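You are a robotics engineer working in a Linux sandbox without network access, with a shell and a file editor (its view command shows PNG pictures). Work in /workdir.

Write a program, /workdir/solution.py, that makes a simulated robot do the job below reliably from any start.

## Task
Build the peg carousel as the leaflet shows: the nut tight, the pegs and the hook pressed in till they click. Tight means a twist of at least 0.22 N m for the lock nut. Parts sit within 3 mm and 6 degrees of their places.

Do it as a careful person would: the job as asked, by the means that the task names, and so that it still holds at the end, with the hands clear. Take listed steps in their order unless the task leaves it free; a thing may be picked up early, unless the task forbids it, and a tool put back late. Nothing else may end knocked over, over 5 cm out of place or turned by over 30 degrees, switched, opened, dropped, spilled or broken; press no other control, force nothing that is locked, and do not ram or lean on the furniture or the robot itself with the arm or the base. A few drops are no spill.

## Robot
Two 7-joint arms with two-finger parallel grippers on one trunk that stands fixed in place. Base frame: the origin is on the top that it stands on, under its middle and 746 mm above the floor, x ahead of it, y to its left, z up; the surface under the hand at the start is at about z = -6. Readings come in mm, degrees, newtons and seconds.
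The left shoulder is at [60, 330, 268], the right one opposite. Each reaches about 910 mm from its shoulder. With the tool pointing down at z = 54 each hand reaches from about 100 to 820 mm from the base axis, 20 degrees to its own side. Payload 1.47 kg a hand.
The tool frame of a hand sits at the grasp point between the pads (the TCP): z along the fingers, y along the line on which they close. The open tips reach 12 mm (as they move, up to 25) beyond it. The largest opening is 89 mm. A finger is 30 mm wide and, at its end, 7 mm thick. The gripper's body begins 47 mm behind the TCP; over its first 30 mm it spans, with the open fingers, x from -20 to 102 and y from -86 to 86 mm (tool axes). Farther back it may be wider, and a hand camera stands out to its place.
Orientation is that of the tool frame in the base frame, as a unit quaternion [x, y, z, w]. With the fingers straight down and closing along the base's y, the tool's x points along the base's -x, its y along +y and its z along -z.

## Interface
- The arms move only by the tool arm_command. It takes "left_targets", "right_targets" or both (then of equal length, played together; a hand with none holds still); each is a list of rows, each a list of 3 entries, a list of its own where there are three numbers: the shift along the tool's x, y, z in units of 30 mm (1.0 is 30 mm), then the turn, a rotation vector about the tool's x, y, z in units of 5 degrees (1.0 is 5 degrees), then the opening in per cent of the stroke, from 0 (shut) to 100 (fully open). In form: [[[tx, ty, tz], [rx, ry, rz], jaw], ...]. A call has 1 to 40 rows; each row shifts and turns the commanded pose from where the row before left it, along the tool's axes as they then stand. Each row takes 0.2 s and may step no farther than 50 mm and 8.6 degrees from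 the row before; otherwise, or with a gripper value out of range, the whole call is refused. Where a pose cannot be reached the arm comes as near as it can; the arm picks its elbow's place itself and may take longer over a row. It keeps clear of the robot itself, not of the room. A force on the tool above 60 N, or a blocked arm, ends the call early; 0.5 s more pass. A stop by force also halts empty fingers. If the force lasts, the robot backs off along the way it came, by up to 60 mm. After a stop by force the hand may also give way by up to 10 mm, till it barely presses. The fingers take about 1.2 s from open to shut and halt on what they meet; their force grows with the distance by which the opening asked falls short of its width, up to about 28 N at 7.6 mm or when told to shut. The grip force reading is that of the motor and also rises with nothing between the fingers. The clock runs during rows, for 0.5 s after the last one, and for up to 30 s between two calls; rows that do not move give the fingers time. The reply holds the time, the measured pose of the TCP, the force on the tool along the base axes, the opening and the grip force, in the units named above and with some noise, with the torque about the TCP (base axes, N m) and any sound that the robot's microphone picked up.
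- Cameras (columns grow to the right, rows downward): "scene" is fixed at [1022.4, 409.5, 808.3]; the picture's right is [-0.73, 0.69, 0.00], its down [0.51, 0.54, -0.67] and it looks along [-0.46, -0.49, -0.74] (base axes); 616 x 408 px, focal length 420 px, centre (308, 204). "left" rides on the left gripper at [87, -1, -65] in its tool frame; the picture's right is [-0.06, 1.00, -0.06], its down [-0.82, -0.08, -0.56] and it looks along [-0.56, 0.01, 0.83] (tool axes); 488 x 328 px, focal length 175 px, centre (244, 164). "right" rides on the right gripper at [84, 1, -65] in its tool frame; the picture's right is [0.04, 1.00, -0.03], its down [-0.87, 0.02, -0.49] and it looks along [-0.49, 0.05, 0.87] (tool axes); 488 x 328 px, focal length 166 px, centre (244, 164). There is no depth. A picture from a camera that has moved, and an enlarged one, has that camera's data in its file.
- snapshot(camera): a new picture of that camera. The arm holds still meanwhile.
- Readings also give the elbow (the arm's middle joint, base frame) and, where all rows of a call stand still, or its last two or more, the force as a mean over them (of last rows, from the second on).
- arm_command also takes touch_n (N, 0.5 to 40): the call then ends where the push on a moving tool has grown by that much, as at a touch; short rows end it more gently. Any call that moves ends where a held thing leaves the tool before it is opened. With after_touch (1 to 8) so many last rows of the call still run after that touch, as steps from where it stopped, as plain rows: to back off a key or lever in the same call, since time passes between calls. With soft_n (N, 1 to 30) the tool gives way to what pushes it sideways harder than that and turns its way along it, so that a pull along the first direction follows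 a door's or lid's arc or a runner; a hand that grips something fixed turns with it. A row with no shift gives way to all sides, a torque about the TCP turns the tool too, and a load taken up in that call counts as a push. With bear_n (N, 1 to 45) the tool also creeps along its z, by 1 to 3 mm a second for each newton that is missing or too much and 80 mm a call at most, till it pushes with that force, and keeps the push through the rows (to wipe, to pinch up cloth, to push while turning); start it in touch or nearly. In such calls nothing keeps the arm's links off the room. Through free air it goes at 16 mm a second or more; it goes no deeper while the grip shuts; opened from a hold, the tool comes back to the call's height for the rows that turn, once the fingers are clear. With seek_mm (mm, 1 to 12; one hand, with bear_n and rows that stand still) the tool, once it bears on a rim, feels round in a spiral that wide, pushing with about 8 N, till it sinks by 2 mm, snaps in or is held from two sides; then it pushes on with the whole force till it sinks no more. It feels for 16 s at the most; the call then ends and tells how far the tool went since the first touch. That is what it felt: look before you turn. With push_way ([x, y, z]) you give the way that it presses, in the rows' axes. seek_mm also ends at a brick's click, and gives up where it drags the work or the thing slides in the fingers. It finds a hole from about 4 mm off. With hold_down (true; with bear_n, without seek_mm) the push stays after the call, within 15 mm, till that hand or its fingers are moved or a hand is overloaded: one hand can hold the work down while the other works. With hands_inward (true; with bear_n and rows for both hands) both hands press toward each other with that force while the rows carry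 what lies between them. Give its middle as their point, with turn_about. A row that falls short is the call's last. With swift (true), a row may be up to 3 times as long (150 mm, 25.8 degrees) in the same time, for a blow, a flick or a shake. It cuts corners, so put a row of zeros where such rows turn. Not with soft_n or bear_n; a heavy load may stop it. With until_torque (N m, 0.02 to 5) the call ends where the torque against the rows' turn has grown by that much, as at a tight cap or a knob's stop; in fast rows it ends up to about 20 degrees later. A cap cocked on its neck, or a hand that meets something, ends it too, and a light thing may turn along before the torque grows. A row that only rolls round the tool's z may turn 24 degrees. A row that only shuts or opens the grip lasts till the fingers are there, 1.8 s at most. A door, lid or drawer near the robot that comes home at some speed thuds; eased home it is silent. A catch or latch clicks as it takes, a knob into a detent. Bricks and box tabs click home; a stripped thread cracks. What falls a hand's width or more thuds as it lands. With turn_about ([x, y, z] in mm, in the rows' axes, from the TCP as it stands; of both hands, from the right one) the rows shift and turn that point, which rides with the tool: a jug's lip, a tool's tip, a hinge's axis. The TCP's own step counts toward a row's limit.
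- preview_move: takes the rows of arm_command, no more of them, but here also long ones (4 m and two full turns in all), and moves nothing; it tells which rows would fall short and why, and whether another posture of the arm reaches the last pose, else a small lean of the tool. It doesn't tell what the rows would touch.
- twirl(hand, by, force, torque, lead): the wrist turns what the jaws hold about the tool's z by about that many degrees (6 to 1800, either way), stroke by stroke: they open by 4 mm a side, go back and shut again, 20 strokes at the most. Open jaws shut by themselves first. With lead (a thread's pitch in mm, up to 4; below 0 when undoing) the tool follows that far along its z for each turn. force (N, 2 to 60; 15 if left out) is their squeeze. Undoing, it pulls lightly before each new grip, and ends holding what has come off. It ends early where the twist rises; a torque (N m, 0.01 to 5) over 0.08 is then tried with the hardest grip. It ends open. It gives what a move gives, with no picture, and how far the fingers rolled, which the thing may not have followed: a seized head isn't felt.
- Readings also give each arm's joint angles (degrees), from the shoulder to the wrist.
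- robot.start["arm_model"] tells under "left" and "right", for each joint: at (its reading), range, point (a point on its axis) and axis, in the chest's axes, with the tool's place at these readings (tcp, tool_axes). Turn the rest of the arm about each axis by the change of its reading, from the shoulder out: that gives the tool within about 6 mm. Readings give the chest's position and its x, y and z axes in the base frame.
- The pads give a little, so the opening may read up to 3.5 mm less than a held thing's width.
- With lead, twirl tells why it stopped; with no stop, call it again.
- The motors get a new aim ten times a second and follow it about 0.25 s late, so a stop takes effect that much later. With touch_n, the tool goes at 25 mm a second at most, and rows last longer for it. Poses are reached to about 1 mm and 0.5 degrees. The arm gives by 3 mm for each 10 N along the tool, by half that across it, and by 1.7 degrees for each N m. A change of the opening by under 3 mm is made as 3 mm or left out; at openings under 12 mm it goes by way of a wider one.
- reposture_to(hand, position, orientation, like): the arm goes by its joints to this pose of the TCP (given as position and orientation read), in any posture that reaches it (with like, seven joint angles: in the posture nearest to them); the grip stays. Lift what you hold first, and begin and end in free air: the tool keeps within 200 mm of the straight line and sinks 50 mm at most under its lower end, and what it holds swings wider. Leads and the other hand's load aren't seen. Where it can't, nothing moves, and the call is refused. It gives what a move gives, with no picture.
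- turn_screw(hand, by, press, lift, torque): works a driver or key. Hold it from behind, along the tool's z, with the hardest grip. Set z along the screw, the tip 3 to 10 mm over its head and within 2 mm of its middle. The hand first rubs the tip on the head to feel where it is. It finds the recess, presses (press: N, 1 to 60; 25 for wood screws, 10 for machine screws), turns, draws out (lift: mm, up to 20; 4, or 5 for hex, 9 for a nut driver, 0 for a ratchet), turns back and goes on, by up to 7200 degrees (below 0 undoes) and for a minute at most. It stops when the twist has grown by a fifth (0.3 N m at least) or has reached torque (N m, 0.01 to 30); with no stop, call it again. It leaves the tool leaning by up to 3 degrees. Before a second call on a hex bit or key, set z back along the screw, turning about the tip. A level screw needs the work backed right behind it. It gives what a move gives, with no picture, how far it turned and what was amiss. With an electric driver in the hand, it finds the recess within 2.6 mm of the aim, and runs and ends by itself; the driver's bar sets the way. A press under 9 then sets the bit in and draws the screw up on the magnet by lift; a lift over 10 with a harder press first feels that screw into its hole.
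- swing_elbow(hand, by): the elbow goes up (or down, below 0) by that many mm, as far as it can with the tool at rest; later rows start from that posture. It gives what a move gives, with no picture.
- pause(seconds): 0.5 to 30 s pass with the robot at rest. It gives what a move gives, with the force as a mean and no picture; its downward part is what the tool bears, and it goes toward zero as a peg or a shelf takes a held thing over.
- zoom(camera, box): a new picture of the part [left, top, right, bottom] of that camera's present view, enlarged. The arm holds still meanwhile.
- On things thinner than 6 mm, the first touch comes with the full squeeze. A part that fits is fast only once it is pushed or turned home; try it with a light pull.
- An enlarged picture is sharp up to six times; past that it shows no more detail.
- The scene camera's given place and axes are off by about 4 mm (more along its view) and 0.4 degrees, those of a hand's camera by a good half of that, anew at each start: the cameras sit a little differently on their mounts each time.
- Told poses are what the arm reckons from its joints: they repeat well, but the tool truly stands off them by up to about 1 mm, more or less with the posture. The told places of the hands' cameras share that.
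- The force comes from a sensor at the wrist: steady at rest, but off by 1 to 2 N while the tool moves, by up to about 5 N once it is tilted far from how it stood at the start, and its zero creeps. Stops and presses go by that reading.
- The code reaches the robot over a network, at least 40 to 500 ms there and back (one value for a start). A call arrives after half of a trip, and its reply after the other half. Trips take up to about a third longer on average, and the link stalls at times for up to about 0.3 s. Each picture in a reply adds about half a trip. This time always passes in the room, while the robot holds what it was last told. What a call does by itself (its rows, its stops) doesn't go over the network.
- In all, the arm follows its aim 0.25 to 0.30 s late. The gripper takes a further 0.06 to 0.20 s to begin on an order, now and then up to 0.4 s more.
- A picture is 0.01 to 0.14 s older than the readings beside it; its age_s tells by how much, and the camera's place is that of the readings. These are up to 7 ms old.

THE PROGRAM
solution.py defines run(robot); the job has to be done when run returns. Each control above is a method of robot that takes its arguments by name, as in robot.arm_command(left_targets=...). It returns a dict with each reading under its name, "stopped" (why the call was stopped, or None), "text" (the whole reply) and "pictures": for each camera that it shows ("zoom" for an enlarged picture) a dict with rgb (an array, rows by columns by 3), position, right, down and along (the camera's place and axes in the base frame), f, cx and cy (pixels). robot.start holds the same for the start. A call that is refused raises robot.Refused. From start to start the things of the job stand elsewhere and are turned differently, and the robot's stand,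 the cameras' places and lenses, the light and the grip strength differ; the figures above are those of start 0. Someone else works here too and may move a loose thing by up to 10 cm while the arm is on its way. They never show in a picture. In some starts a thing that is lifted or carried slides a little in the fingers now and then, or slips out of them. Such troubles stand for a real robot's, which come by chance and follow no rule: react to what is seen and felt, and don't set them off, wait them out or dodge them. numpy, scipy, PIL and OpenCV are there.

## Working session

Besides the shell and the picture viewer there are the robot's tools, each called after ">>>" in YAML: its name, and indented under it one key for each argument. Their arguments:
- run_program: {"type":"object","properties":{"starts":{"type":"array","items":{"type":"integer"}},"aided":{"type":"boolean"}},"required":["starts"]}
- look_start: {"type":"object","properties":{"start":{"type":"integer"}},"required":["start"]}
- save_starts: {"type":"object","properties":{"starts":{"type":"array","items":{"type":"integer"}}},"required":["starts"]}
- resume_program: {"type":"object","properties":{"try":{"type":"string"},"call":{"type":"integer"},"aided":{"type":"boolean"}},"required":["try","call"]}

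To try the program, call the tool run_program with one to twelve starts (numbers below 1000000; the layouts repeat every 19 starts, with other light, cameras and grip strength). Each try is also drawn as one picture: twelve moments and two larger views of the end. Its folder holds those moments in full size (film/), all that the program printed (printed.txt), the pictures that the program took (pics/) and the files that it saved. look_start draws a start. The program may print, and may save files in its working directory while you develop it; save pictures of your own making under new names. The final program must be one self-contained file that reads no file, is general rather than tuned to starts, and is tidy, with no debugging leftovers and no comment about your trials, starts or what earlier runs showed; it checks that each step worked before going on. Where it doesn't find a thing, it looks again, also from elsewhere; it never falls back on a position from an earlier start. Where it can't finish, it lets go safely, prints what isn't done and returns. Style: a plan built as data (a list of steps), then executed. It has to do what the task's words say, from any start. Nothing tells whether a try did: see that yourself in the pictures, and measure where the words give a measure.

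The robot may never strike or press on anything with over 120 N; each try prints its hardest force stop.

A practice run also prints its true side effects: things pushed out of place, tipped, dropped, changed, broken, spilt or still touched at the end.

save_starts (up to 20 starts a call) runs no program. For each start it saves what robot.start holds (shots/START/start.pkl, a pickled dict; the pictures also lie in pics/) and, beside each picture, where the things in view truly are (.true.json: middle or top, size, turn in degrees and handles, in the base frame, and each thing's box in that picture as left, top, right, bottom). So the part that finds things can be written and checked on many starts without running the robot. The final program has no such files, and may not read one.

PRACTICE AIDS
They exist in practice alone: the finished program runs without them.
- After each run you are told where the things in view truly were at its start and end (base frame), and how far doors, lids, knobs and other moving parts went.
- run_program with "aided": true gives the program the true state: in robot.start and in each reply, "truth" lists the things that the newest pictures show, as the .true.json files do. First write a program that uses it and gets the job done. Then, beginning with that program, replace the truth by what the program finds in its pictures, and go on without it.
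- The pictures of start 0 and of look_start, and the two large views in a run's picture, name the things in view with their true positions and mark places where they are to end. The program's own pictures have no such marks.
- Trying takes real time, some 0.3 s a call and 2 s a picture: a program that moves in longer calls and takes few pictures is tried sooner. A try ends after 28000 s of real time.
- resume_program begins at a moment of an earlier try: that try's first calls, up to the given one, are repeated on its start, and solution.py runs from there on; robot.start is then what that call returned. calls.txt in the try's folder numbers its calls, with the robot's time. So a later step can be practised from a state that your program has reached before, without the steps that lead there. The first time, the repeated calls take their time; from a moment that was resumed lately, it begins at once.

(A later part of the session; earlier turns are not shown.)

>>> run_program:
  starts: [0,1,6,7,10,11,12,14,15,16,17,18]
  aided: true

```text
start 0: the program ran to its end; ended at 1613 s after 898 calls; force stops 0; side effects: none; picture: runs/019_start0/film.png
truly, at the start (base frame, mm): carousel arm middle [629.0, -293.0, 20.0], turned 86.0 degrees; carousel arm middle [657.0, -101.0, 11.0], turned 84.0 degrees; carousel arm middle [572.0, -192.0, 19.0], turned -118.0 degrees; carousel arm middle [503.0, -284.0, 20.0], turned 86.0 degrees; carousel arm middle [374.0, -357.0, 0.0], turned 136.0 degrees; carousel arm middle [538.0, -400.0, 5.0], turned -3.0 degrees; hanging peg middle [704.0, 224.0, 8.0], turned 49.0 degrees; hanging peg middle [548.0, 209.0, 45.0], turned 79.0 degrees; hanging peg middle [635.0, 237.0, 14.0], turned -80.0 degrees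; hanging peg middle [552.0, 257.0, 45.0], turned 139.0 degrees; hanging peg middle [598.0, 253.0, 45.0], turned 70.0 degrees; hanging peg middle [502.0, 212.0, 45.0], turned 84.0 degrees; hanging peg middle [506.0, 260.0, 45.0], turned -81.0 degrees; hanging peg middle [453.0, 168.0, 45.0], turned 89.0 degrees; hanging peg middle [594.0, 205.0, 45.0], turned 45.0 degrees; hanging peg middle [545.0, 161.0, 45.0], turned -171.0 degrees
truly, at the end (base frame, mm): carousel arm middle [542.0, -113.0, 62.0], turned -90.0 degrees; carousel arm middle [482.0, -1.0, 62.0], turned 148.0 degrees; carousel arm middle [479.0, -74.0, 62.0], turned -151.0 degrees; carousel arm middle [604.0, -80.0, 62.0], turned -33.0 degrees; carousel arm middle [608.0, -7.0, 62.0], turned 27.0 degrees; carousel arm middle [548.0, 33.0, 62.0], turned 86.0 degrees; hanging peg middle [542.0, -110.0, 53.0], turned 148.0 degrees; hanging peg middle [606.0, -8.0, 53.0], turned 81.0 degrees; hanging peg middle [602.0, -78.0, 53.0], turned 64.0 degrees; hanging peg middle [485.0, -2.0, 53.0], turned 96.0 degrees; hanging peg middle [482.0, -73.0, 53.0], turned 42.0 degrees; hanging peg middle [548.0, 30.0, 53.0], turned 55.0 degrees; hanging peg middle [551.0, 76.0, 53.0], turned -94.0 degrees; hanging peg middle [441.0, -95.0, 53.0], turned 30.0 degrees; hanging peg middle [641.0, -103.0, 53.0], turned -12.0 degrees; hanging peg middle [446.0, 22.0, 53.0], turned 161.0 degrees
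end 2238 s 898 calls

start 1: the program ran to its end; ended at 1501 s after 962 calls; force stops 0; side effects: none; picture: runs/019_start1/film.png
truly, at the start (base frame, mm): carousel arm middle [586.0, -306.0, 19.0], turned 86.0 degrees; carousel arm middle [686.0, -115.0, 1.0], turned 109.0 degrees; carousel arm middle [544.0, -245.0, 17.0], turned 81.0 degrees; carousel arm middle [503.0, -238.0, 17.0], turned 81.0 degrees; carousel arm middle [555.0, -136.0, 7.0], turned 17.0 degrees; carousel arm middle [420.0, -225.0, 17.0], turned 81.0 degrees; hanging peg middle [628.0, 193.0, 41.0], turned 174.0 degrees; hanging peg middle [553.0, 303.0, 41.0], turned 66.0 degrees; hanging peg middle [492.0, 216.0, 41.0], turned -50.0 degrees; hanging peg middle [669.0, 217.0, 10.0], turned 2.0 degrees; hanging peg middle [768.0, 278.0, -2.0], turned -178.0 degrees; hanging peg middle [499.0, 168.0, 10.0], turned 177.0 degrees; hanging peg middle [465.0, 314.0, 5.0], turned -167.0 degrees; hanging peg middle [538.0, 208.0, 41.0], turned 22.0 degrees; hanging peg middle [695.0, 273.0, 10.0], turned 83.0 degrees; hanging peg middle [598.0, 296.0, 41.0], turned -159.0 degrees
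truly, at the end (base frame, mm): carousel arm middle [634.0, 23.0, 59.0], turned 17.0 degrees; carousel arm middle [511.0, 50.0, 59.0], turned 138.0 degrees; carousel arm middle [551.0, -70.0, 59.0], turned -99.0 degrees; carousel arm middle [618.0, -48.0, 59.0], turned -43.0 degrees; carousel arm middle [579.0, 73.0, 59.0], turned 78.0 degrees; carousel arm middle [495.0, -21.0, 59.0], turned -162.0 degrees; hanging peg middle [497.0, -20.0, 50.0], turned 128.0 degrees; hanging peg middle [513.0, 48.0, 50.0], turned 34.0 degrees; hanging peg middle [631.0, 22.0, 50.0], turned -113.0 degrees; hanging peg middle [579.0, 70.0, 50.0], turned -178.0 degrees; hanging peg middle [552.0, -68.0, 50.0], turned 137.0 degrees; hanging peg middle [616.0, -46.0, 50.0], turned -149.0 degrees; hanging peg middle [544.0, -113.0, 49.0], turned 33.0 degrees; hanging peg middle [588.0, 115.0, 50.0], turned 21.0 degrees; hanging peg middle [650.0, -77.0, 50.0], turned 124.0 degrees; hanging peg middle [479.0, 79.0, 50.0], turned -162.0 degrees
end 1926 s 962 calls

start 6: the program ran to its end; ended at 1094 s after 620 calls; force stops 7, the hardest at 68 N; side effects: none; picture: runs/019_start6/film.png
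truly, at the start (base frame, mm): carousel arm middle [552.0, -434.0, 18.0], turned 68.0 degrees; carousel arm middle [505.0, -371.0, 20.0], turned 75.0 degrees; carousel arm middle [508.0, -249.0, 10.0], turned 163.0 degrees; carousel arm middle [299.0, -432.0, 5.0], turned -1.0 degrees; carousel arm middle [415.0, -418.0, 19.0], turned 3.0 degrees; carousel arm middle [398.0, -205.0, 10.0], turned 98.0 degrees; hanging peg middle [469.0, 150.0, 44.0], turned 68.0 degrees; hanging peg middle [591.0, 68.0, 44.0], turned -111.0 degrees; hanging peg middle [526.0, 184.0, 44.0], turned 24.0 degrees; hanging peg middle [482.0, 196.0, 44.0], turned 74.0 degrees; hanging peg middle [615.0, 161.0, 44.0], turned 134.0 degrees; hanging peg middle [659.0, 69.0, 13.0], turned -124.0 degrees; hanging peg middle [546.0, 80.0, 44.0], turned 139.0 degrees; hanging peg middle [502.0, 91.0, 44.0], turned -155.0 degrees; hanging peg middle [569.0, 30.0, 13.0], turned 165.0 degrees; hanging peg middle [600.0, 117.0, 13.0], turned 112.0 degrees
truly, at the end (base frame, mm): carousel arm middle [462.0, -38.0, 68.0], turned 140.0 degrees; carousel arm middle [506.0, -156.0, 65.0], turned -100.0 degrees; carousel arm middle [587.0, -60.0, 71.0], turned 20.0 degrees; carousel arm middle [572.0, -266.0, 8.0], turned 12.0 degrees; carousel arm middle [450.0, -110.0, 65.0], turned -160.0 degrees; carousel arm middle [574.0, -132.0, 67.0], turned -40.0 degrees; hanging peg middle [473.0, 171.0, 44.0], turned 68.0 degrees; hanging peg middle [594.0, 89.0, 44.0], turned -112.0 degrees; hanging peg middle [530.0, 206.0, 44.0], turned 24.0 degrees; hanging peg middle [486.0, 217.0, 44.0], turned 74.0 degrees; hanging peg middle [619.0, 182.0, 44.0], turned 134.0 degrees; hanging peg middle [639.0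, 7.0, 13.0], turned 119.0 degrees; hanging peg middle [550.0, 101.0, 44.0], turned 139.0 degrees; hanging peg middle [506.0, 113.0, 44.0], turned -155.0 degrees; hanging peg middle [573.0, 52.0, 13.0], turned 165.0 degrees; hanging peg middle [632.0, 125.0, 12.0], turned 58.0 degrees
FAILED 9
end 1350 s 620 calls

start 7: the program ran to its end; ended at 1394 s after 878 calls; force stops 0; side effects: none; picture: runs/019_start7/film.png
truly, at the start (base frame, mm): carousel arm middle [701.0, -79.0, 5.0], turned 134.0 degrees; carousel arm middle [699.0, -239.0, 9.0], turned 165.0 degrees; carousel arm middle [600.0, -139.0, 19.0], turned 99.0 degrees; carousel arm middle [558.0, -145.0, 19.0], turned 99.0 degrees; carousel arm middle [532.0, -28.0, 10.0], turned 30.0 degrees; carousel arm middle [449.0, -210.0, 4.0], turned -99.0 degrees; hanging peg middle [445.0, 337.0, 44.0], turned -6.0 degrees; hanging peg middle [407.0, 283.0, 44.0], turned -106.0 degrees; hanging peg middle [453.0, 290.0, 44.0], turned -69.0 degrees; hanging peg middle [498.0, 297.0, 44.0], turned -160.0 degrees; hanging peg middle [483.0, 392.0, 44.0], turned 66.0 degrees; hanging peg middle [536.0, 351.0, 44.0], turned 29.0 degrees; hanging peg middle [392.0, 377.0, 44.0], turned -6.0 degrees; hanging peg middle [438.0, 385.0, 44.0], turned -42.0 degrees; hanging peg middle [400.0, 330.0, 44.0], turned 108.0 degrees; hanging peg middle [529.0, 399.0, 44.0], turned 45.0 degrees
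truly, at the end (base frame, mm): carousel arm middle [603.0, 141.0, 61.0], turned 33.0 degrees; carousel arm middle [539.0, 173.0, 61.0], turned 92.0 degrees; carousel arm middle [551.0, 29.0, 61.0], turned -83.0 degrees; carousel arm middle [609.0, 71.0, 61.0], turned -24.0 degrees; carousel arm middle [477.0, 132.0, 61.0], turned 155.0 degrees; carousel arm middle [483.0, 58.0, 61.0], turned -143.0 degrees; hanging peg middle [539.0, 171.0, 52.0], turned -21.0 degrees; hanging peg middle [606.0, 72.0, 52.0], turned -109.0 degrees; hanging peg middle [480.0, 131.0, 52.0], turned -72.0 degrees; hanging peg middle [486.0, 60.0, 52.0], turned -179.0 degrees; hanging peg middle [601.0, 139.0, 52.0], turned 64.0 degrees; hanging peg middle [550.0, 31.0, 52.0], turned 27.0 degrees; hanging peg middle [640.0, 164.0, 52.0], turned -70.0 degrees; hanging peg middle [438.0, 151.0, 52.0], turned -33.0 degrees; hanging peg middle [449.0, 33.0, 52.0], turned 47.0 degrees; hanging peg middle [648.0, 53.0, 52.0], turned 58.0 degrees
end 2015 s 878 calls

start 10: the program ran to its end; ended at 487 s after 468 calls; force stops 0; side effects: none; picture: runs/019_start10/film.png
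truly, at the start (base frame, mm): carousel arm middle [568.0, -237.0, 24.0], turned 79.0 degrees; carousel arm middle [527.0, -229.0, 24.0], turned 79.0 degrees; carousel arm middle [486.0, -221.0, 24.0], turned 79.0 degrees; carousel arm middle [444.0, -213.0, 24.0], turned 79.0 degrees; carousel arm middle [403.0, -205.0, 24.0], turned 79.0 degrees; carousel arm middle [362.0, -198.0, 24.0], turned 79.0 degrees; hanging peg middle [582.0, 215.0, 49.0], turned -7.0 degrees; hanging peg middle [509.0, 326.0, 49.0], turned 39.0 degrees; hanging peg middle [546.0, 271.0, 49.0], turned -164.0 degrees; hanging peg middle [537.0, 223.0, 49.0], turned 180.0 degrees; hanging peg middle [464.0, 335.0, 49.0], turned 70.0 degrees; hanging peg middle [634.0, 298.0, 17.0], turned -98.0 degrees; hanging peg middle [600.0, 309.0, 49.0], turned -30.0 degrees; hanging peg middle [437.0, 202.0, 17.0], turned 140.0 degrees; hanging peg middle [651.0, 222.0, 17.0], turned 14.0 degrees; hanging peg middle [491.0, 232.0, 49.0], turned -78.0 degrees
truly, at the end (base frame, mm): carousel arm middle [568.0, -237.0, 24.0], turned 79.0 degrees; carousel arm middle [527.0, -229.0, 24.0], turned 79.0 degrees; carousel arm middle [486.0, -221.0, 24.0], turned 79.0 degrees; carousel arm middle [444.0, -213.0, 24.0], turned 79.0 degrees; carousel arm middle [403.0, -205.0, 24.0], turned 79.0 degrees; carousel arm middle [362.0, -198.0, 24.0], turned 79.0 degrees; hanging peg middle [582.0, 215.0, 49.0], turned -7.0 degrees; hanging peg middle [509.0, 326.0, 49.0], turned 39.0 degrees; hanging peg middle [546.0, 271.0, 49.0], turned -164.0 degrees; hanging peg middle [537.0, 223.0, 49.0], turned 180.0 degrees; hanging peg middle [464.0, 335.0, 49.0], turned 70.0 degrees; hanging peg middle [634.0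, 298.0, 17.0], turned -98.0 degrees; hanging peg middle [600.0, 309.0, 49.0], turned -30.0 degrees; hanging peg middle [437.0, 202.0, 17.0], turned 140.0 degrees; hanging peg middle [651.0, 222.0, 17.0], turned 14.0 degrees; hanging peg middle [491.0, 232.0, 49.0], turned -78.0 degrees
FAILED 2
end 441 s 468 calls

start 11: the program ran to its end; ended at 1895 s after 975 calls; force stops 0; side effects: none; picture: runs/019_start11/film.png
truly, at the start (base frame, mm): carousel arm middle [537.0, -374.0, 26.0], turned 57.0 degrees; carousel arm middle [520.0, -520.0, 4.0], turned -7.0 degrees; carousel arm middle [481.0, -362.0, 26.0], turned 76.0 degrees; carousel arm middle [635.0, -207.0, 10.0], turned 42.0 degrees; carousel arm middle [383.0, -421.0, 26.0], turned 77.0 degrees; carousel arm middle [337.0, -354.0, 25.0], turned 59.0 degrees; hanging peg middle [417.0, 94.0, 14.0], turned -131.0 degrees; hanging peg middle [562.0, 134.0, 50.0], turned 172.0 degrees; hanging peg middle [496.0, 51.0, 50.0], turned 161.0 degrees; hanging peg middle [507.0, 97.0, 50.0], turned -123.0 degrees; hanging peg middle [451.0, 61.0, 50.0], turned 165.0 degrees; hanging peg middle [692.0, 105.0, 19.0], turned -13.0 degrees; hanging peg middle [473.0, 154.0, 50.0], turned 28.0 degrees; hanging peg middle [607.0, 124.0, 50.0], turned -125.0 degrees; hanging peg middle [518.0, 144.0, 50.0], turned 100.0 degrees; hanging peg middle [541.0, 40.0, 50.0], turned 11.0 degrees
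truly, at the end (base frame, mm): carousel arm middle [496.0, -229.0, 68.0], turned -99.0 degrees; carousel arm middle [453.0, -110.0, 68.0], turned 141.0 degrees; carousel arm middle [564.0, -205.0, 68.0], turned -39.0 degrees; carousel arm middle [522.0, -86.0, 68.0], turned 81.0 degrees; carousel arm middle [440.0, -182.0, 68.0], turned -159.0 degrees; carousel arm middle [577.0, -133.0, 68.0], turned 20.0 degrees; hanging peg middle [521.0, -89.0, 58.0], turned 83.0 degrees; hanging peg middle [443.0, -181.0, 58.0], turned 115.0 degrees; hanging peg middle [575.0, -134.0, 58.0], turned -151.0 degrees; hanging peg middle [455.0, -112.0, 58.0], turned -120.0 degrees; hanging peg middle [562.0, -203.0, 58.0], turned 123.0 degrees; hanging peg middle [496.0, -226.0, 58.0], turned 84.0 degrees; hanging peg middle [618.0, -118.0, 58.0], turned 2.0 degrees; hanging peg middle [400.0, -197.0, 58.0], turned 163.0 degrees; hanging peg middle [529.0, -43.0, 58.0], turned 104.0 degrees; hanging peg middle [420.0, -83.0, 58.0], turned 0.0 degrees
end 2324 s 975 calls

start 12: the program ran to its end; ended at 438 s after 393 calls; force stops 0; side effects: none; picture: runs/019_start12/film.png
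truly, at the start (base frame, mm): carousel arm middle [566.0, -296.0, 22.0], turned 81.0 degrees; carousel arm middle [525.0, -290.0, 22.0], turned 81.0 degrees; carousel arm middle [592.0, -192.0, 9.0], turned -13.0 degrees; carousel arm middle [442.0, -277.0, 22.0], turned 81.0 degrees; carousel arm middle [401.0, -270.0, 22.0], turned 81.0 degrees; carousel arm middle [359.0, -263.0, 22.0], turned 81.0 degrees; hanging peg middle [483.0, 217.0, 47.0], turned 18.0 degrees; hanging peg middle [536.0, 258.0, 47.0], turned -85.0 degrees; hanging peg middle [621.0, 252.0, 16.0], turned -179.0 degrees; hanging peg middle [615.0, 210.0, 16.0], turned -15.0 degrees; hanging peg middle [647.0, 158.0, 16.0], turned -91.0 degrees; hanging peg middle [566.0, 156.0, 47.0], turned -97.0 degrees; hanging peg middle [403.0, 272.0, 10.0], turned -177.0 degrees; hanging peg middle [396.0, 153.0, 15.0], turned -171.0 degrees; hanging peg middle [438.0, 225.0, 47.0], turned 137.0 degrees; hanging peg middle [574.0, 203.0, 47.0], turned -4.0 degrees
truly, at the end (base frame, mm): carousel arm middle [566.0, -296.0, 22.0], turned 81.0 degrees; carousel arm middle [525.0, -290.0, 22.0], turned 81.0 degrees; carousel arm middle [592.0, -192.0, 9.0], turned -13.0 degrees; carousel arm middle [442.0, -277.0, 22.0], turned 81.0 degrees; carousel arm middle [401.0, -270.0, 22.0], turned 81.0 degrees; carousel arm middle [359.0, -263.0, 22.0], turned 81.0 degrees; hanging peg middle [483.0, 217.0, 47.0], turned 18.0 degrees; hanging peg middle [536.0, 258.0, 47.0], turned -85.0 degrees; hanging peg middle [621.0, 252.0, 16.0], turned -179.0 degrees; hanging peg middle [615.0, 210.0, 16.0], turned -15.0 degrees; hanging peg middle [647.0, 158.0, 16.0], turned -91.0 degrees; hanging peg middle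 [566.0, 156.0, 47.0], turned -97.0 degrees; hanging peg middle [403.0, 272.0, 10.0], turned -177.0 degrees; hanging peg middle [396.0, 153.0, 15.0], turned -171.0 degrees; hanging peg middle [438.0, 225.0, 47.0], turned 137.0 degrees; hanging peg middle [574.0, 203.0, 47.0], turned -4.0 degrees
FAILED 2
end 446 s 393 calls

start 14: the program ran to its end; ended at 1325 s after 865 calls; force stops 0; side effects: none; picture: runs/019_start14/film.png
truly, at the start (base frame, mm): carousel arm middle [640.0, 50.0, 5.0], turned 26.0 degrees; carousel arm middle [622.0, -79.0, 17.0], turned 104.0 degrees; carousel arm middle [708.0, -114.0, 8.0], turned -22.0 degrees; carousel arm middle [541.0, -99.0, 17.0], turned 104.0 degrees; carousel arm middle [464.0, -209.0, 1.0], turned 21.0 degrees; carousel arm middle [449.0, -74.0, 17.0], turned 46.0 degrees; hanging peg middle [432.0, 383.0, 42.0], turned -51.0 degrees; hanging peg middle [372.0, 276.0, 10.0], turned -177.0 degrees; hanging peg middle [399.0, 326.0, 42.0], turned 79.0 degrees; hanging peg middle [530.0, 418.0, 10.0], turned 162.0 degrees; hanging peg middle [466.0, 441.0, 42.0], turned 86.0 degrees; hanging peg middle [388.0, 372.0, 42.0], turned 41.0 degrees; hanging peg middle [332.0, 408.0, 42.0], turned -79.0 degrees; hanging peg middle [354.0, 315.0, 42.0], turned 104.0 degrees; hanging peg middle [477.0, 394.0, 42.0], turned 137.0 degrees; hanging peg middle [559.0, 327.0, 10.0], turned 4.0 degrees
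truly, at the end (base frame, mm): carousel arm middle [480.0, 213.0, 59.0], turned 109.0 degrees; carousel arm middle [529.0, 76.0, 59.0], turned -68.0 degrees; carousel arm middle [431.0, 158.0, 59.0], turned 169.0 degrees; carousel arm middle [574.0, 131.0, 59.0], turned -10.0 degrees; carousel arm middle [551.0, 199.0, 59.0], turned 49.0 degrees; carousel arm middle [455.0, 89.0, 59.0], turned -130.0 degrees; hanging peg middle [549.0, 197.0, 50.0], turned -105.0 degrees; hanging peg middle [571.0, 132.0, 50.0], turned -149.0 degrees; hanging peg middle [434.0, 158.0, 50.0], turned 55.0 degrees; hanging peg middle [528.0, 79.0, 50.0], turned 137.0 degrees; hanging peg middle [457.0, 91.0, 50.0], turned 78.0 degrees; hanging peg middle [480.0, 210.0, 50.0], turned 33.0 degrees; hanging peg middle [466.0, 254.0, 50.0], turned -132.0 degrees; hanging peg middle [579.0, 231.0, 50.0], turned 139.0 degrees; hanging peg middle [428.0, 55.0, 50.0], turned 99.0 degrees; hanging peg middle [545.0, 36.0, 50.0], turned -68.0 degrees
end 1849 s 865 calls

start 15: the program ran to its end; ended at 8 s after 3 calls; force stops 0; side effects: none; picture: runs/019_start15/film.png
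truly, at the start (base frame, mm): carousel arm middle [676.0, -147.0, 21.0], turned -92.0 degrees; carousel arm middle [609.0, -140.0, 22.0], turned 118.0 degrees; carousel arm middle [647.0, -37.0, 9.0], turned 43.0 degrees; carousel arm middle [540.0, -177.0, 22.0], turned 105.0 degrees; carousel arm middle [485.0, -171.0, 21.0], turned 92.0 degrees; carousel arm middle [459.0, -236.0, 22.0], turned 107.0 degrees; hanging peg middle [344.0, 233.0, 47.0], turned -22.0 degrees; hanging peg middle [376.0, 291.0, 47.0], turned -52.0 degrees; hanging peg middle [363.0, 338.0, 47.0], turned -31.0 degrees; hanging peg middle [433.0, 257.0, 47.0], turned 111.0 degrees; hanging peg middle [477.0, 269.0, 47.0], turned 106.0 degrees; hanging peg middle [547.0, 296.0, 15.0], turned -87.0 degrees; hanging peg middle [319.0, 326.0, 47.0], turned -114.0 degrees; hanging peg middle [332.0, 279.0, 47.0], turned -120.0 degrees; hanging peg middle [388.0, 245.0, 47.0], turned 85.0 degrees; hanging peg middle [529.0, 252.0, 15.0], turned 161.0 degrees
truly, at the end (base frame, mm): carousel arm middle [676.0, -147.0, 21.0], turned -92.0 degrees; carousel arm middle [609.0, -140.0, 22.0], turned 118.0 degrees; carousel arm middle [647.0, -37.0, 9.0], turned 43.0 degrees; carousel arm middle [540.0, -177.0, 22.0], turned 105.0 degrees; carousel arm middle [485.0, -171.0, 21.0], turned 92.0 degrees; carousel arm middle [459.0, -236.0, 22.0], turned 107.0 degrees; hanging peg middle [344.0, 233.0, 47.0], turned -22.0 degrees; hanging peg middle [376.0, 291.0, 47.0], turned -52.0 degrees; hanging peg middle [363.0, 338.0, 47.0], turned -31.0 degrees; hanging peg middle [433.0, 257.0, 47.0], turned 111.0 degrees; hanging peg middle [477.0, 269.0, 47.0], turned 106.0 degrees; hanging peg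 middle [547.0, 296.0, 15.0], turned -87.0 degrees; hanging peg middle [319.0, 326.0, 47.0], turned -114.0 degrees; hanging peg middle [332.0, 279.0, 47.0], turned -120.0 degrees; hanging peg middle [388.0, 245.0, 47.0], turned 85.0 degrees; hanging peg middle [529.0, 252.0, 15.0], turned 161.0 degrees
FAILED 1
end 53 s 3 calls

start 16: the program ran to its end; ended at 1453 s after 885 calls; force stops 0; side effects: none; picture: runs/019_start16/film.png
truly, at the start (base frame, mm): carousel arm middle [550.0, -342.0, 22.0], turned 85.0 degrees; carousel arm middle [508.0, -338.0, 22.0], turned 85.0 degrees; carousel arm middle [466.0, -334.0, 22.0], turned 85.0 degrees; carousel arm middle [507.0, -448.0, 8.0], turned 23.0 degrees; carousel arm middle [400.0, -221.0, 12.0], turned -32.0 degrees; carousel arm middle [340.0, -322.0, 22.0], turned 85.0 degrees; hanging peg middle [388.0, 170.0, 46.0], turned -78.0 degrees; hanging peg middle [484.0, 209.0, 46.0], turned 121.0 degrees; hanging peg middle [429.0, 118.0, 46.0], turned 87.0 degrees; hanging peg middle [480.0, 161.0, 46.0], turned 169.0 degrees; hanging peg middle [600.0, 110.0, 15.0], turned -118.0 degrees; hanging peg middle [623.0, 174.0, 15.0], turned 98.0 degrees; hanging peg middle [392.0, 218.0, 46.0], turned -179.0 degrees; hanging peg middle [525.0, 63.0, 15.0], turned -9.0 degrees; hanging peg middle [438.0, 213.0, 46.0], turned 156.0 degrees; hanging peg middle [434.0, 165.0, 46.0], turned 168.0 degrees
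truly, at the end (base frame, mm): carousel arm middle [461.0, -159.0, 64.0], turned -96.0 degrees; carousel arm middle [527.0, -131.0, 64.0], turned -36.0 degrees; carousel arm middle [402.0, -115.0, 64.0], turned -157.0 degrees; carousel arm middle [480.0, -15.0, 64.0], turned 82.0 degrees; carousel arm middle [413.0, -42.0, 64.0], turned 142.0 degrees; carousel arm middle [538.0, -61.0, 64.0], turned 21.0 degrees; hanging peg middle [405.0, -113.0, 54.0], turned -95.0 degrees; hanging peg middle [415.0, -43.0, 54.0], turned 119.0 degrees; hanging peg middle [480.0, -18.0, 54.0], turned 101.0 degrees; hanging peg middle [535.0, -62.0, 54.0], turned 150.0 degrees; hanging peg middle [525.0, -129.0, 54.0], turned -48.0 degrees; hanging peg middle [461.0, -156.0, 54.0], turned -178.0 degrees; hanging peg middle [362.0, -131.0, 54.0], turned 105.0 degrees; hanging peg middle [457.0, -202.0, 54.0], turned -5.0 degrees; hanging peg middle [486.0, 28.0, 54.0], turned 154.0 degrees; hanging peg middle [379.0, -15.0, 54.0], turned 162.0 degrees
end 1927 s 885 calls

start 17: the program ran to its end; ended at 1625 s after 963 calls; force stops 0; side effects: none; picture: runs/019_start17/film.png
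truly, at the start (base frame, mm): carousel arm middle [610.0, -273.0, 21.0], turned 88.0 degrees; carousel arm middle [568.0, -272.0, 21.0], turned 88.0 degrees; carousel arm middle [494.0, -203.0, 16.0], turned 98.0 degrees; carousel arm middle [633.0, -163.0, 6.0], turned 27.0 degrees; carousel arm middle [438.0, -257.0, 20.0], turned 138.0 degrees; carousel arm middle [391.0, -320.0, 21.0], turned 77.0 degrees; hanging peg middle [466.0, 179.0, 45.0], turned 58.0 degrees; hanging peg middle [516.0, 273.0, 45.0], turned 19.0 degrees; hanging peg middle [514.0, 225.0, 45.0], turned -4.0 degrees; hanging peg middle [424.0, 277.0, 45.0], turned 10.0 degrees; hanging peg middle [599.0, 173.0, 14.0], turned -120.0 degrees; hanging peg middle [562.0, 271.0, 45.0], turned -133.0 degrees; hanging peg middle [420.0, 181.0, 45.0], turned -84.0 degrees; hanging peg middle [397.0, 147.0, 14.0], turned -75.0 degrees; hanging peg middle [422.0, 229.0, 45.0], turned -1.0 degrees; hanging peg middle [512.0, 177.0, 45.0], turned 97.0 degrees
truly, at the end (base frame, mm): carousel arm middle [510.0, -70.0, 63.0], turned -96.0 degrees; carousel arm middle [577.0, -41.0, 63.0], turned -35.0 degrees; carousel arm middle [452.0, -28.0, 63.0], turned -156.0 degrees; carousel arm middle [584.0, 31.0, 63.0], turned 24.0 degrees; carousel arm middle [614.0, -158.0, 5.0], turned 176.0 degrees; carousel arm middle [609.0, -156.0, 27.0], turned 178.0 degrees; hanging peg middle [467.0, 203.0, 45.0], turned 58.0 degrees; hanging peg middle [516.0, 297.0, 45.0], turned 19.0 degrees; hanging peg middle [515.0, 249.0, 45.0], turned -4.0 degrees; hanging peg middle [425.0, 301.0, 45.0], turned 9.0 degrees; hanging peg middle [618.0, 100.0, 14.0], turned -96.0 degrees; hanging peg middle [562.0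, 295.0, 45.0], turned -133.0 degrees; hanging peg middle [421.0, 205.0, 45.0], turned -84.0 degrees; hanging peg middle [397.0, 170.0, 14.0], turned -75.0 degrees; hanging peg middle [423.0, 253.0, 45.0], turned -1.0 degrees; hanging peg middle [513.0, 201.0, 45.0], turned 97.0 degrees
FAILED 9
end 2073 s 963 calls

start 18: the program ran to its end; ended at 1658 s after 873 calls; force stops 0; side effects: none; picture: runs/019_start18/film.png
truly, at the start (base frame, mm): carousel arm middle [649.0, -289.0, 26.0], turned 91.0 degrees; carousel arm middle [676.0, -139.0, 10.0], turned -165.0 degrees; carousel arm middle [578.0, -239.0, 26.0], turned -114.0 degrees; carousel arm middle [469.0, -195.0, 16.0], turned 170.0 degrees; carousel arm middle [481.0, -293.0, 26.0], turned 91.0 degrees; carousel arm middle [439.0, -294.0, 26.0], turned 91.0 degrees; hanging peg middle [430.0, 201.0, 50.0], turned 24.0 degrees; hanging peg middle [475.0, 249.0, 50.0], turned -62.0 degrees; hanging peg middle [521.0, 250.0, 50.0], turned -170.0 degrees; hanging peg middle [522.0, 154.0, 50.0], turned 0.0 degrees; hanging peg middle [567.0, 251.0, 50.0], turned -145.0 degrees; hanging peg middle [604.0, 216.0, 19.0], turned 123.0 degrees; hanging peg middle [477.0, 153.0, 50.0], turned 25.0 degrees; hanging peg middle [600.0, 252.0, 19.0], turned -108.0 degrees; hanging peg middle [366.0, 126.0, 7.0], turned -5.0 degrees; hanging peg middle [429.0, 249.0, 50.0], turned 22.0 degrees
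truly, at the end (base frame, mm): carousel arm middle [540.0, -118.0, 68.0], turned -89.0 degrees; carousel arm middle [541.0, 27.0, 68.0], turned 90.0 degrees; carousel arm middle [478.0, -8.0, 68.0], turned 150.0 degrees; carousel arm middle [603.0, -10.0, 68.0], turned 30.0 degrees; carousel arm middle [602.0, -84.0, 68.0], turned -31.0 degrees; carousel arm middle [476.0, -80.0, 68.0], turned -152.0 degrees; hanging peg middle [478.0, -79.0, 59.0], turned -39.0 degrees; hanging peg middle [541.0, 24.0, 59.0], turned -61.0 degrees; hanging peg middle [480.0, -10.0, 59.0], turned 158.0 degrees; hanging peg middle [601.0, -11.0, 59.0], turned -46.0 degrees; hanging peg middle [600.0, -82.0, 59.0], turned -116.0 degrees; hanging peg middle [540.0, -116.0, 58.0], turned 9.0 degrees; hanging peg middle [541.0, 70.0, 59.0], turned 40.0 degrees; hanging peg middle [639.0, -106.0, 59.0], turned 110.0 degrees; hanging peg middle [438.0, -101.0, 59.0], turned 62.0 degrees; hanging peg middle [640.0, 12.0, 59.0], turned -68.0 degrees
end 2096 s 873 calls
```

```bash
cd /workdir; wc -l src/*.py; ls runs | tail -30
```

```text
   137 src/a_base.py
   168 src/b_shapes.py
   193 src/c_photo.py
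   154 src/d_parts.py
   163 src/e_find.py
   218 src/f_hand.py
    93 src/g_scene.py
   377 src/h_plan.py
   466 src/i_cell.py
    53 src/j_run.py
  2022 total
015_start11
015_start14
015_start17
015_start6
016_start1
017_start10
017_start12
017_start13
017_start15
017_start16
017_start2
017_start3
017_start4
017_start5
017_start7
017_start8
017_start9
018_start2
019_start0
019_start1
019_start10
019_start11
019_start12
019_start14
019_start15
019_start16
019_start17
019_start18
019_start6
019_start7
```

```bash
cd /workdir; for d in runs/019_*; do echo "== $d"; grep -E "TROUBLE|EXC|FAILED" $d/log.txt | cut -c1-200 | head -20; done
```

```text
== runs/019_start0
 237  147   TROUBLE set in arm 4: the arm has to be taken anew
 429  220   TROUBLE set in arm 6: the right hand met something on its way
 448  230   TROUBLE set in arm 6: the right hand met something on its way
1168  434   TROUBLE set in yellow peg 2: the yellow peg has to be taken anew
2238  898   TROUBLE The carousel is built.
== runs/019_start1
 311  196   TROUBLE set in arm 6: the arm has to be taken anew
 833  389   TROUBLE set in yellow peg 2: the yellow peg has to be taken anew
1061  518   TROUBLE set in yellow peg 6: the left arm was stopped: stopped in row 2 (left hand): the held thing left the tool; the commanded pose is now the measured one
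1063  519   TROUBLE set in yellow peg 6: the red peg slipped out of the fingers
1413  716   TROUBLE set in red peg 3: the left arm has no free way
1926  962   TROUBLE The carousel is built.
== runs/019_start10
  64   60   TROUBLE find the parts: reposture_to was refused: it found no way there; nothing moved
 102   97   TROUBLE find the parts: reposture_to was refused: it found no way there; nothing moved
 137  134   TROUBLE find the parts: reposture_to was refused: it found no way there; nothing moved
 170  171   TROUBLE find the parts: reposture_to was refused: it found no way there; nothing moved
 203  208   TROUBLE find the parts: reposture_to was refused: it found no way there; nothing moved
 238  245   TROUBLE find the parts: reposture_to was refused: it found no way there; nothing moved
 271  282   TROUBLE find the parts: reposture_to was refused: it found no way there; nothing moved
 304  319   TROUBLE find the parts: reposture_to was refused: it found no way there; nothing moved
 337  356   TROUBLE find the parts: reposture_to was refused: it found no way there; nothing moved
 374  393   TROUBLE find the parts: reposture_to was refused: it found no way there; nothing moved
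 407  430   TROUBLE find the parts: reposture_to was refused: it found no way there; nothing moved
 439  467   TROUBLE find the parts: reposture_to was refused: it found no way there; nothing moved
 439  467 FAILED 2
 441  468   TROUBLE Not done: find the parts, set in arm 1, set in arm 2, set in arm 3, set in arm 4, set in arm 5, set in arm 6, free what lies under the rack, set the lock nut on, tighten the lock n
== runs/019_start11
 160   95   TROUBLE set in arm 1: the arm has to be taken anew
 538  276   TROUBLE free what lies under the rack: the yellow peg had to be raked out first
 596  303   TROUBLE free what lies under the rack: the yellow peg had to be raked out first
1137  457   TROUBLE set in yellow peg 2: the right arm has no free way
1157  462   TROUBLE set in yellow peg 2: the right arm has no free way
1329  544   TROUBLE set in yellow peg 6: the right arm has no free way
1385  571   TROUBLE set in yellow peg 6: the yellow peg had to be raked out first
1606  675   TROUBLE set in red peg 1: the red peg has to be taken anew
2324  975   TROUBLE The carousel is built.
== runs/019_start12
  78   56   TROUBLE find the parts: the right arm has no free way
 113   88   TROUBLE find the parts: the right arm has no free way
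 147  120   TROUBLE find the parts: the right arm has no free way
 181  152   TROUBLE find the parts: the right arm has no free way
 215  184   TROUBLE find the parts: the right arm has no free way
 250  216   TROUBLE find the parts: the right arm has no free way
 280  243   TROUBLE find the parts: the right arm has no free way
 319  275   TROUBLE find the parts: the right arm has no free way
 355  307   TROUBLE find the parts: the right arm has no free way
 390  339   TROUBLE find the parts: the right arm has no free way
 418  366   TROUBLE find the parts: the right arm has no free way
 446  393   TROUBLE find the parts: the right arm has no free way
 446  393 FAILED 2
 446  393   TROUBLE Not done: find the parts, set in arm 1, set in arm 2, set in arm 3, set in arm 4, set in arm 5, set in arm 6, free what lies under the rack, set the lock nut on, tighten the lock n
== runs/019_start14
 894  364   TROUBLE set in yellow peg 2: the yellow peg has to be taken anew
1295  596   TROUBLE set in red peg 2: the red peg has to be taken anew
1849  865   TROUBLE The carousel is built.
== runs/019_start15
   9    3   TROUBLE measure the hub: the left arm has no free way
  12    3   TROUBLE measure the hub: the left arm has no free way
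  16    3   TROUBLE measure the hub: the left arm has no free way
  20    3   TROUBLE measure the hub: the left arm has no free way
  24    3   TROUBLE measure the hub: the left arm has no free way
  28    3   TROUBLE measure the hub: the left arm has no free way
  32    3   TROUBLE measure the hub: the left arm has no free way
  36    3   TROUBLE measure the hub: the left arm has no free way
  40    3   TROUBLE measure the hub: the left arm has no free way
  45    3   TROUBLE measure the hub: the left arm has no free way
  49    3   TROUBLE measure the hub: the left arm has no free way
  53    3   TROUBLE measure the hub: the left arm has no free way
  53    3 FAILED 1
  53    3   TROUBLE Not done: measure the hub, find the parts, set in arm 1, set in arm 2, set in arm 3, set in arm 4, set in arm 5, set in arm 6, free what lies under the rack, set the lock nut on, t
== runs/019_start16
 849  375   TROUBLE set in yellow peg 2: reposture_to was refused: it found no way there; nothing moved
1927  885   TROUBLE The carousel is built.
== runs/019_start17
 255  125   TROUBLE set in arm 3: the arm slipped out of the fingers
 361  185   TROUBLE set in arm 3: the right arm has no free way
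 442  248   TROUBLE set in arm 3: the right arm has no free way
 529  311   TROUBLE set in arm 3: the right arm has no free way
 617  374   TROUBLE set in arm 3: the right arm has no free way
 700  437   TROUBLE set in arm 3: the right arm has no free way
1184  640   TROUBLE free what lies under the rack: a yellow peg lay in the way of the yellow peg
1223  651   TROUBLE free what lies under the rack: the arm is caught
1259  668   TROUBLE free what lies under the rack: the arm has to be taken anew
1458  751   TROUBLE free what lies under the rack: the yellow peg had to be raked out first
1480  764   TROUBLE free what lies under the rack: the arm has to be taken anew
1570  792   TROUBLE free what lies under the rack: the arm does not go into its seat
1646  821   TROUBLE free what lies under the rack: the arm does not go into its seat
1736  847   TROUBLE free what lies under the rack: the arm does not go into its seat
1824  874   TROUBLE free what lies under the rack: the arm does not go into its seat
1914  900   TROUBLE free what lies under the rack: the arm does not go into its seat
1925  905   TROUBLE free what lies under the rack: the arm slipped out of the fingers
2050  954   TROUBLE free what lies under the rack: the arm does not go into its seat
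2050  954 FAILED 9
2073  963   TROUBLE Not done: free what lies under the rack, set the lock nut on, tighten the lock nut, set in yellow peg 1, set in yellow peg 2, set in yellow peg 3, set in yellow peg 4, set in yello
== runs/019_start18
 873  328   TROUBLE set in yellow peg 1: a red peg lay in the way of the yellow peg
1295  534   TROUBLE set in red peg 1: the red peg has to be taken anew
2096  873   TROUBLE The carousel is built.
== runs/019_start6
 459  230   TROUBLE set in arm 6: the arm had to be raked out first
 477  241   TROUBLE set in arm 6: the arm has to be taken anew
 701  306   TROUBLE free what lies under the rack: a yellow peg lay in the way of the red peg
 747  317   TROUBLE free what lies under the rack: the arm is caught
 848  363   TROUBLE free what lies under the rack: the arm is caught
1020  433   TROUBLE free what lies under the rack: the red peg had to be raked out first
1103  480   TROUBLE free what lies under the rack: the right arm was stopped: stopped in row 1 (right hand): the force on the tool passed its limit at 67 N (the readings are from after the stop); the 
1144  504   TROUBLE free what lies under the rack: the right arm was stopped: stopped in row 1 (right hand): the force on the tool passed its limit at 68 N (the readings are from after the stop); the 
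1186  525   TROUBLE free what lies under the rack: the right arm was stopped: stopped in row 1 (right hand): the force on the tool passed its limit at 68 N (the readings are from after the stop); the 
1224  549   TROUBLE free what lies under the rack: the right arm was stopped: stopped in row 1 (right hand): the force on the tool passed its limit at 67 N (the readings are from after the stop); the 
1266  570   TROUBLE free what lies under the rack: the right arm was stopped: stopped in row 1 (right hand): the force on the tool passed its limit at 66 N (the readings are from after the stop); the 
1302  592   TROUBLE free what lies under the rack: the right arm was stopped: stopped in row 1 (right hand): the force on the tool passed its limit at 66 N (the readings are from after the stop); the 
1339  614   TROUBLE free what lies under the rack: the right arm was stopped: stopped in row 1 (right hand): the force on the tool passed its limit at 67 N (the readings are from after the stop); the 
1346  618   TROUBLE free what lies under the rack: the arm slipped out of the fingers
1346  618 FAILED 9
1350  620   TROUBLE Not done: free what lies under the rack, set the lock nut on, tighten the lock nut, set in yellow peg 1, set in yellow peg 2, set in yellow peg 3, set in yellow peg 4, set in yello
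== runs/019_start7
 444  197   TROUBLE set in arm 6: the fingers shut to 10 mm on the arm, not 25 mm
 471  216   TROUBLE set in arm 6: the arm is no longer where it was seen
1505  664   TROUBLE set in red peg 6: a hook lay in the way of the red peg
1529  677   TROUBLE set in red peg 6: the red peg has to be taken anew
1934  837   TROUBLE set the hook on: the hook is no longer where it was seen
2015  878   TROUBLE The carousel is built.
```

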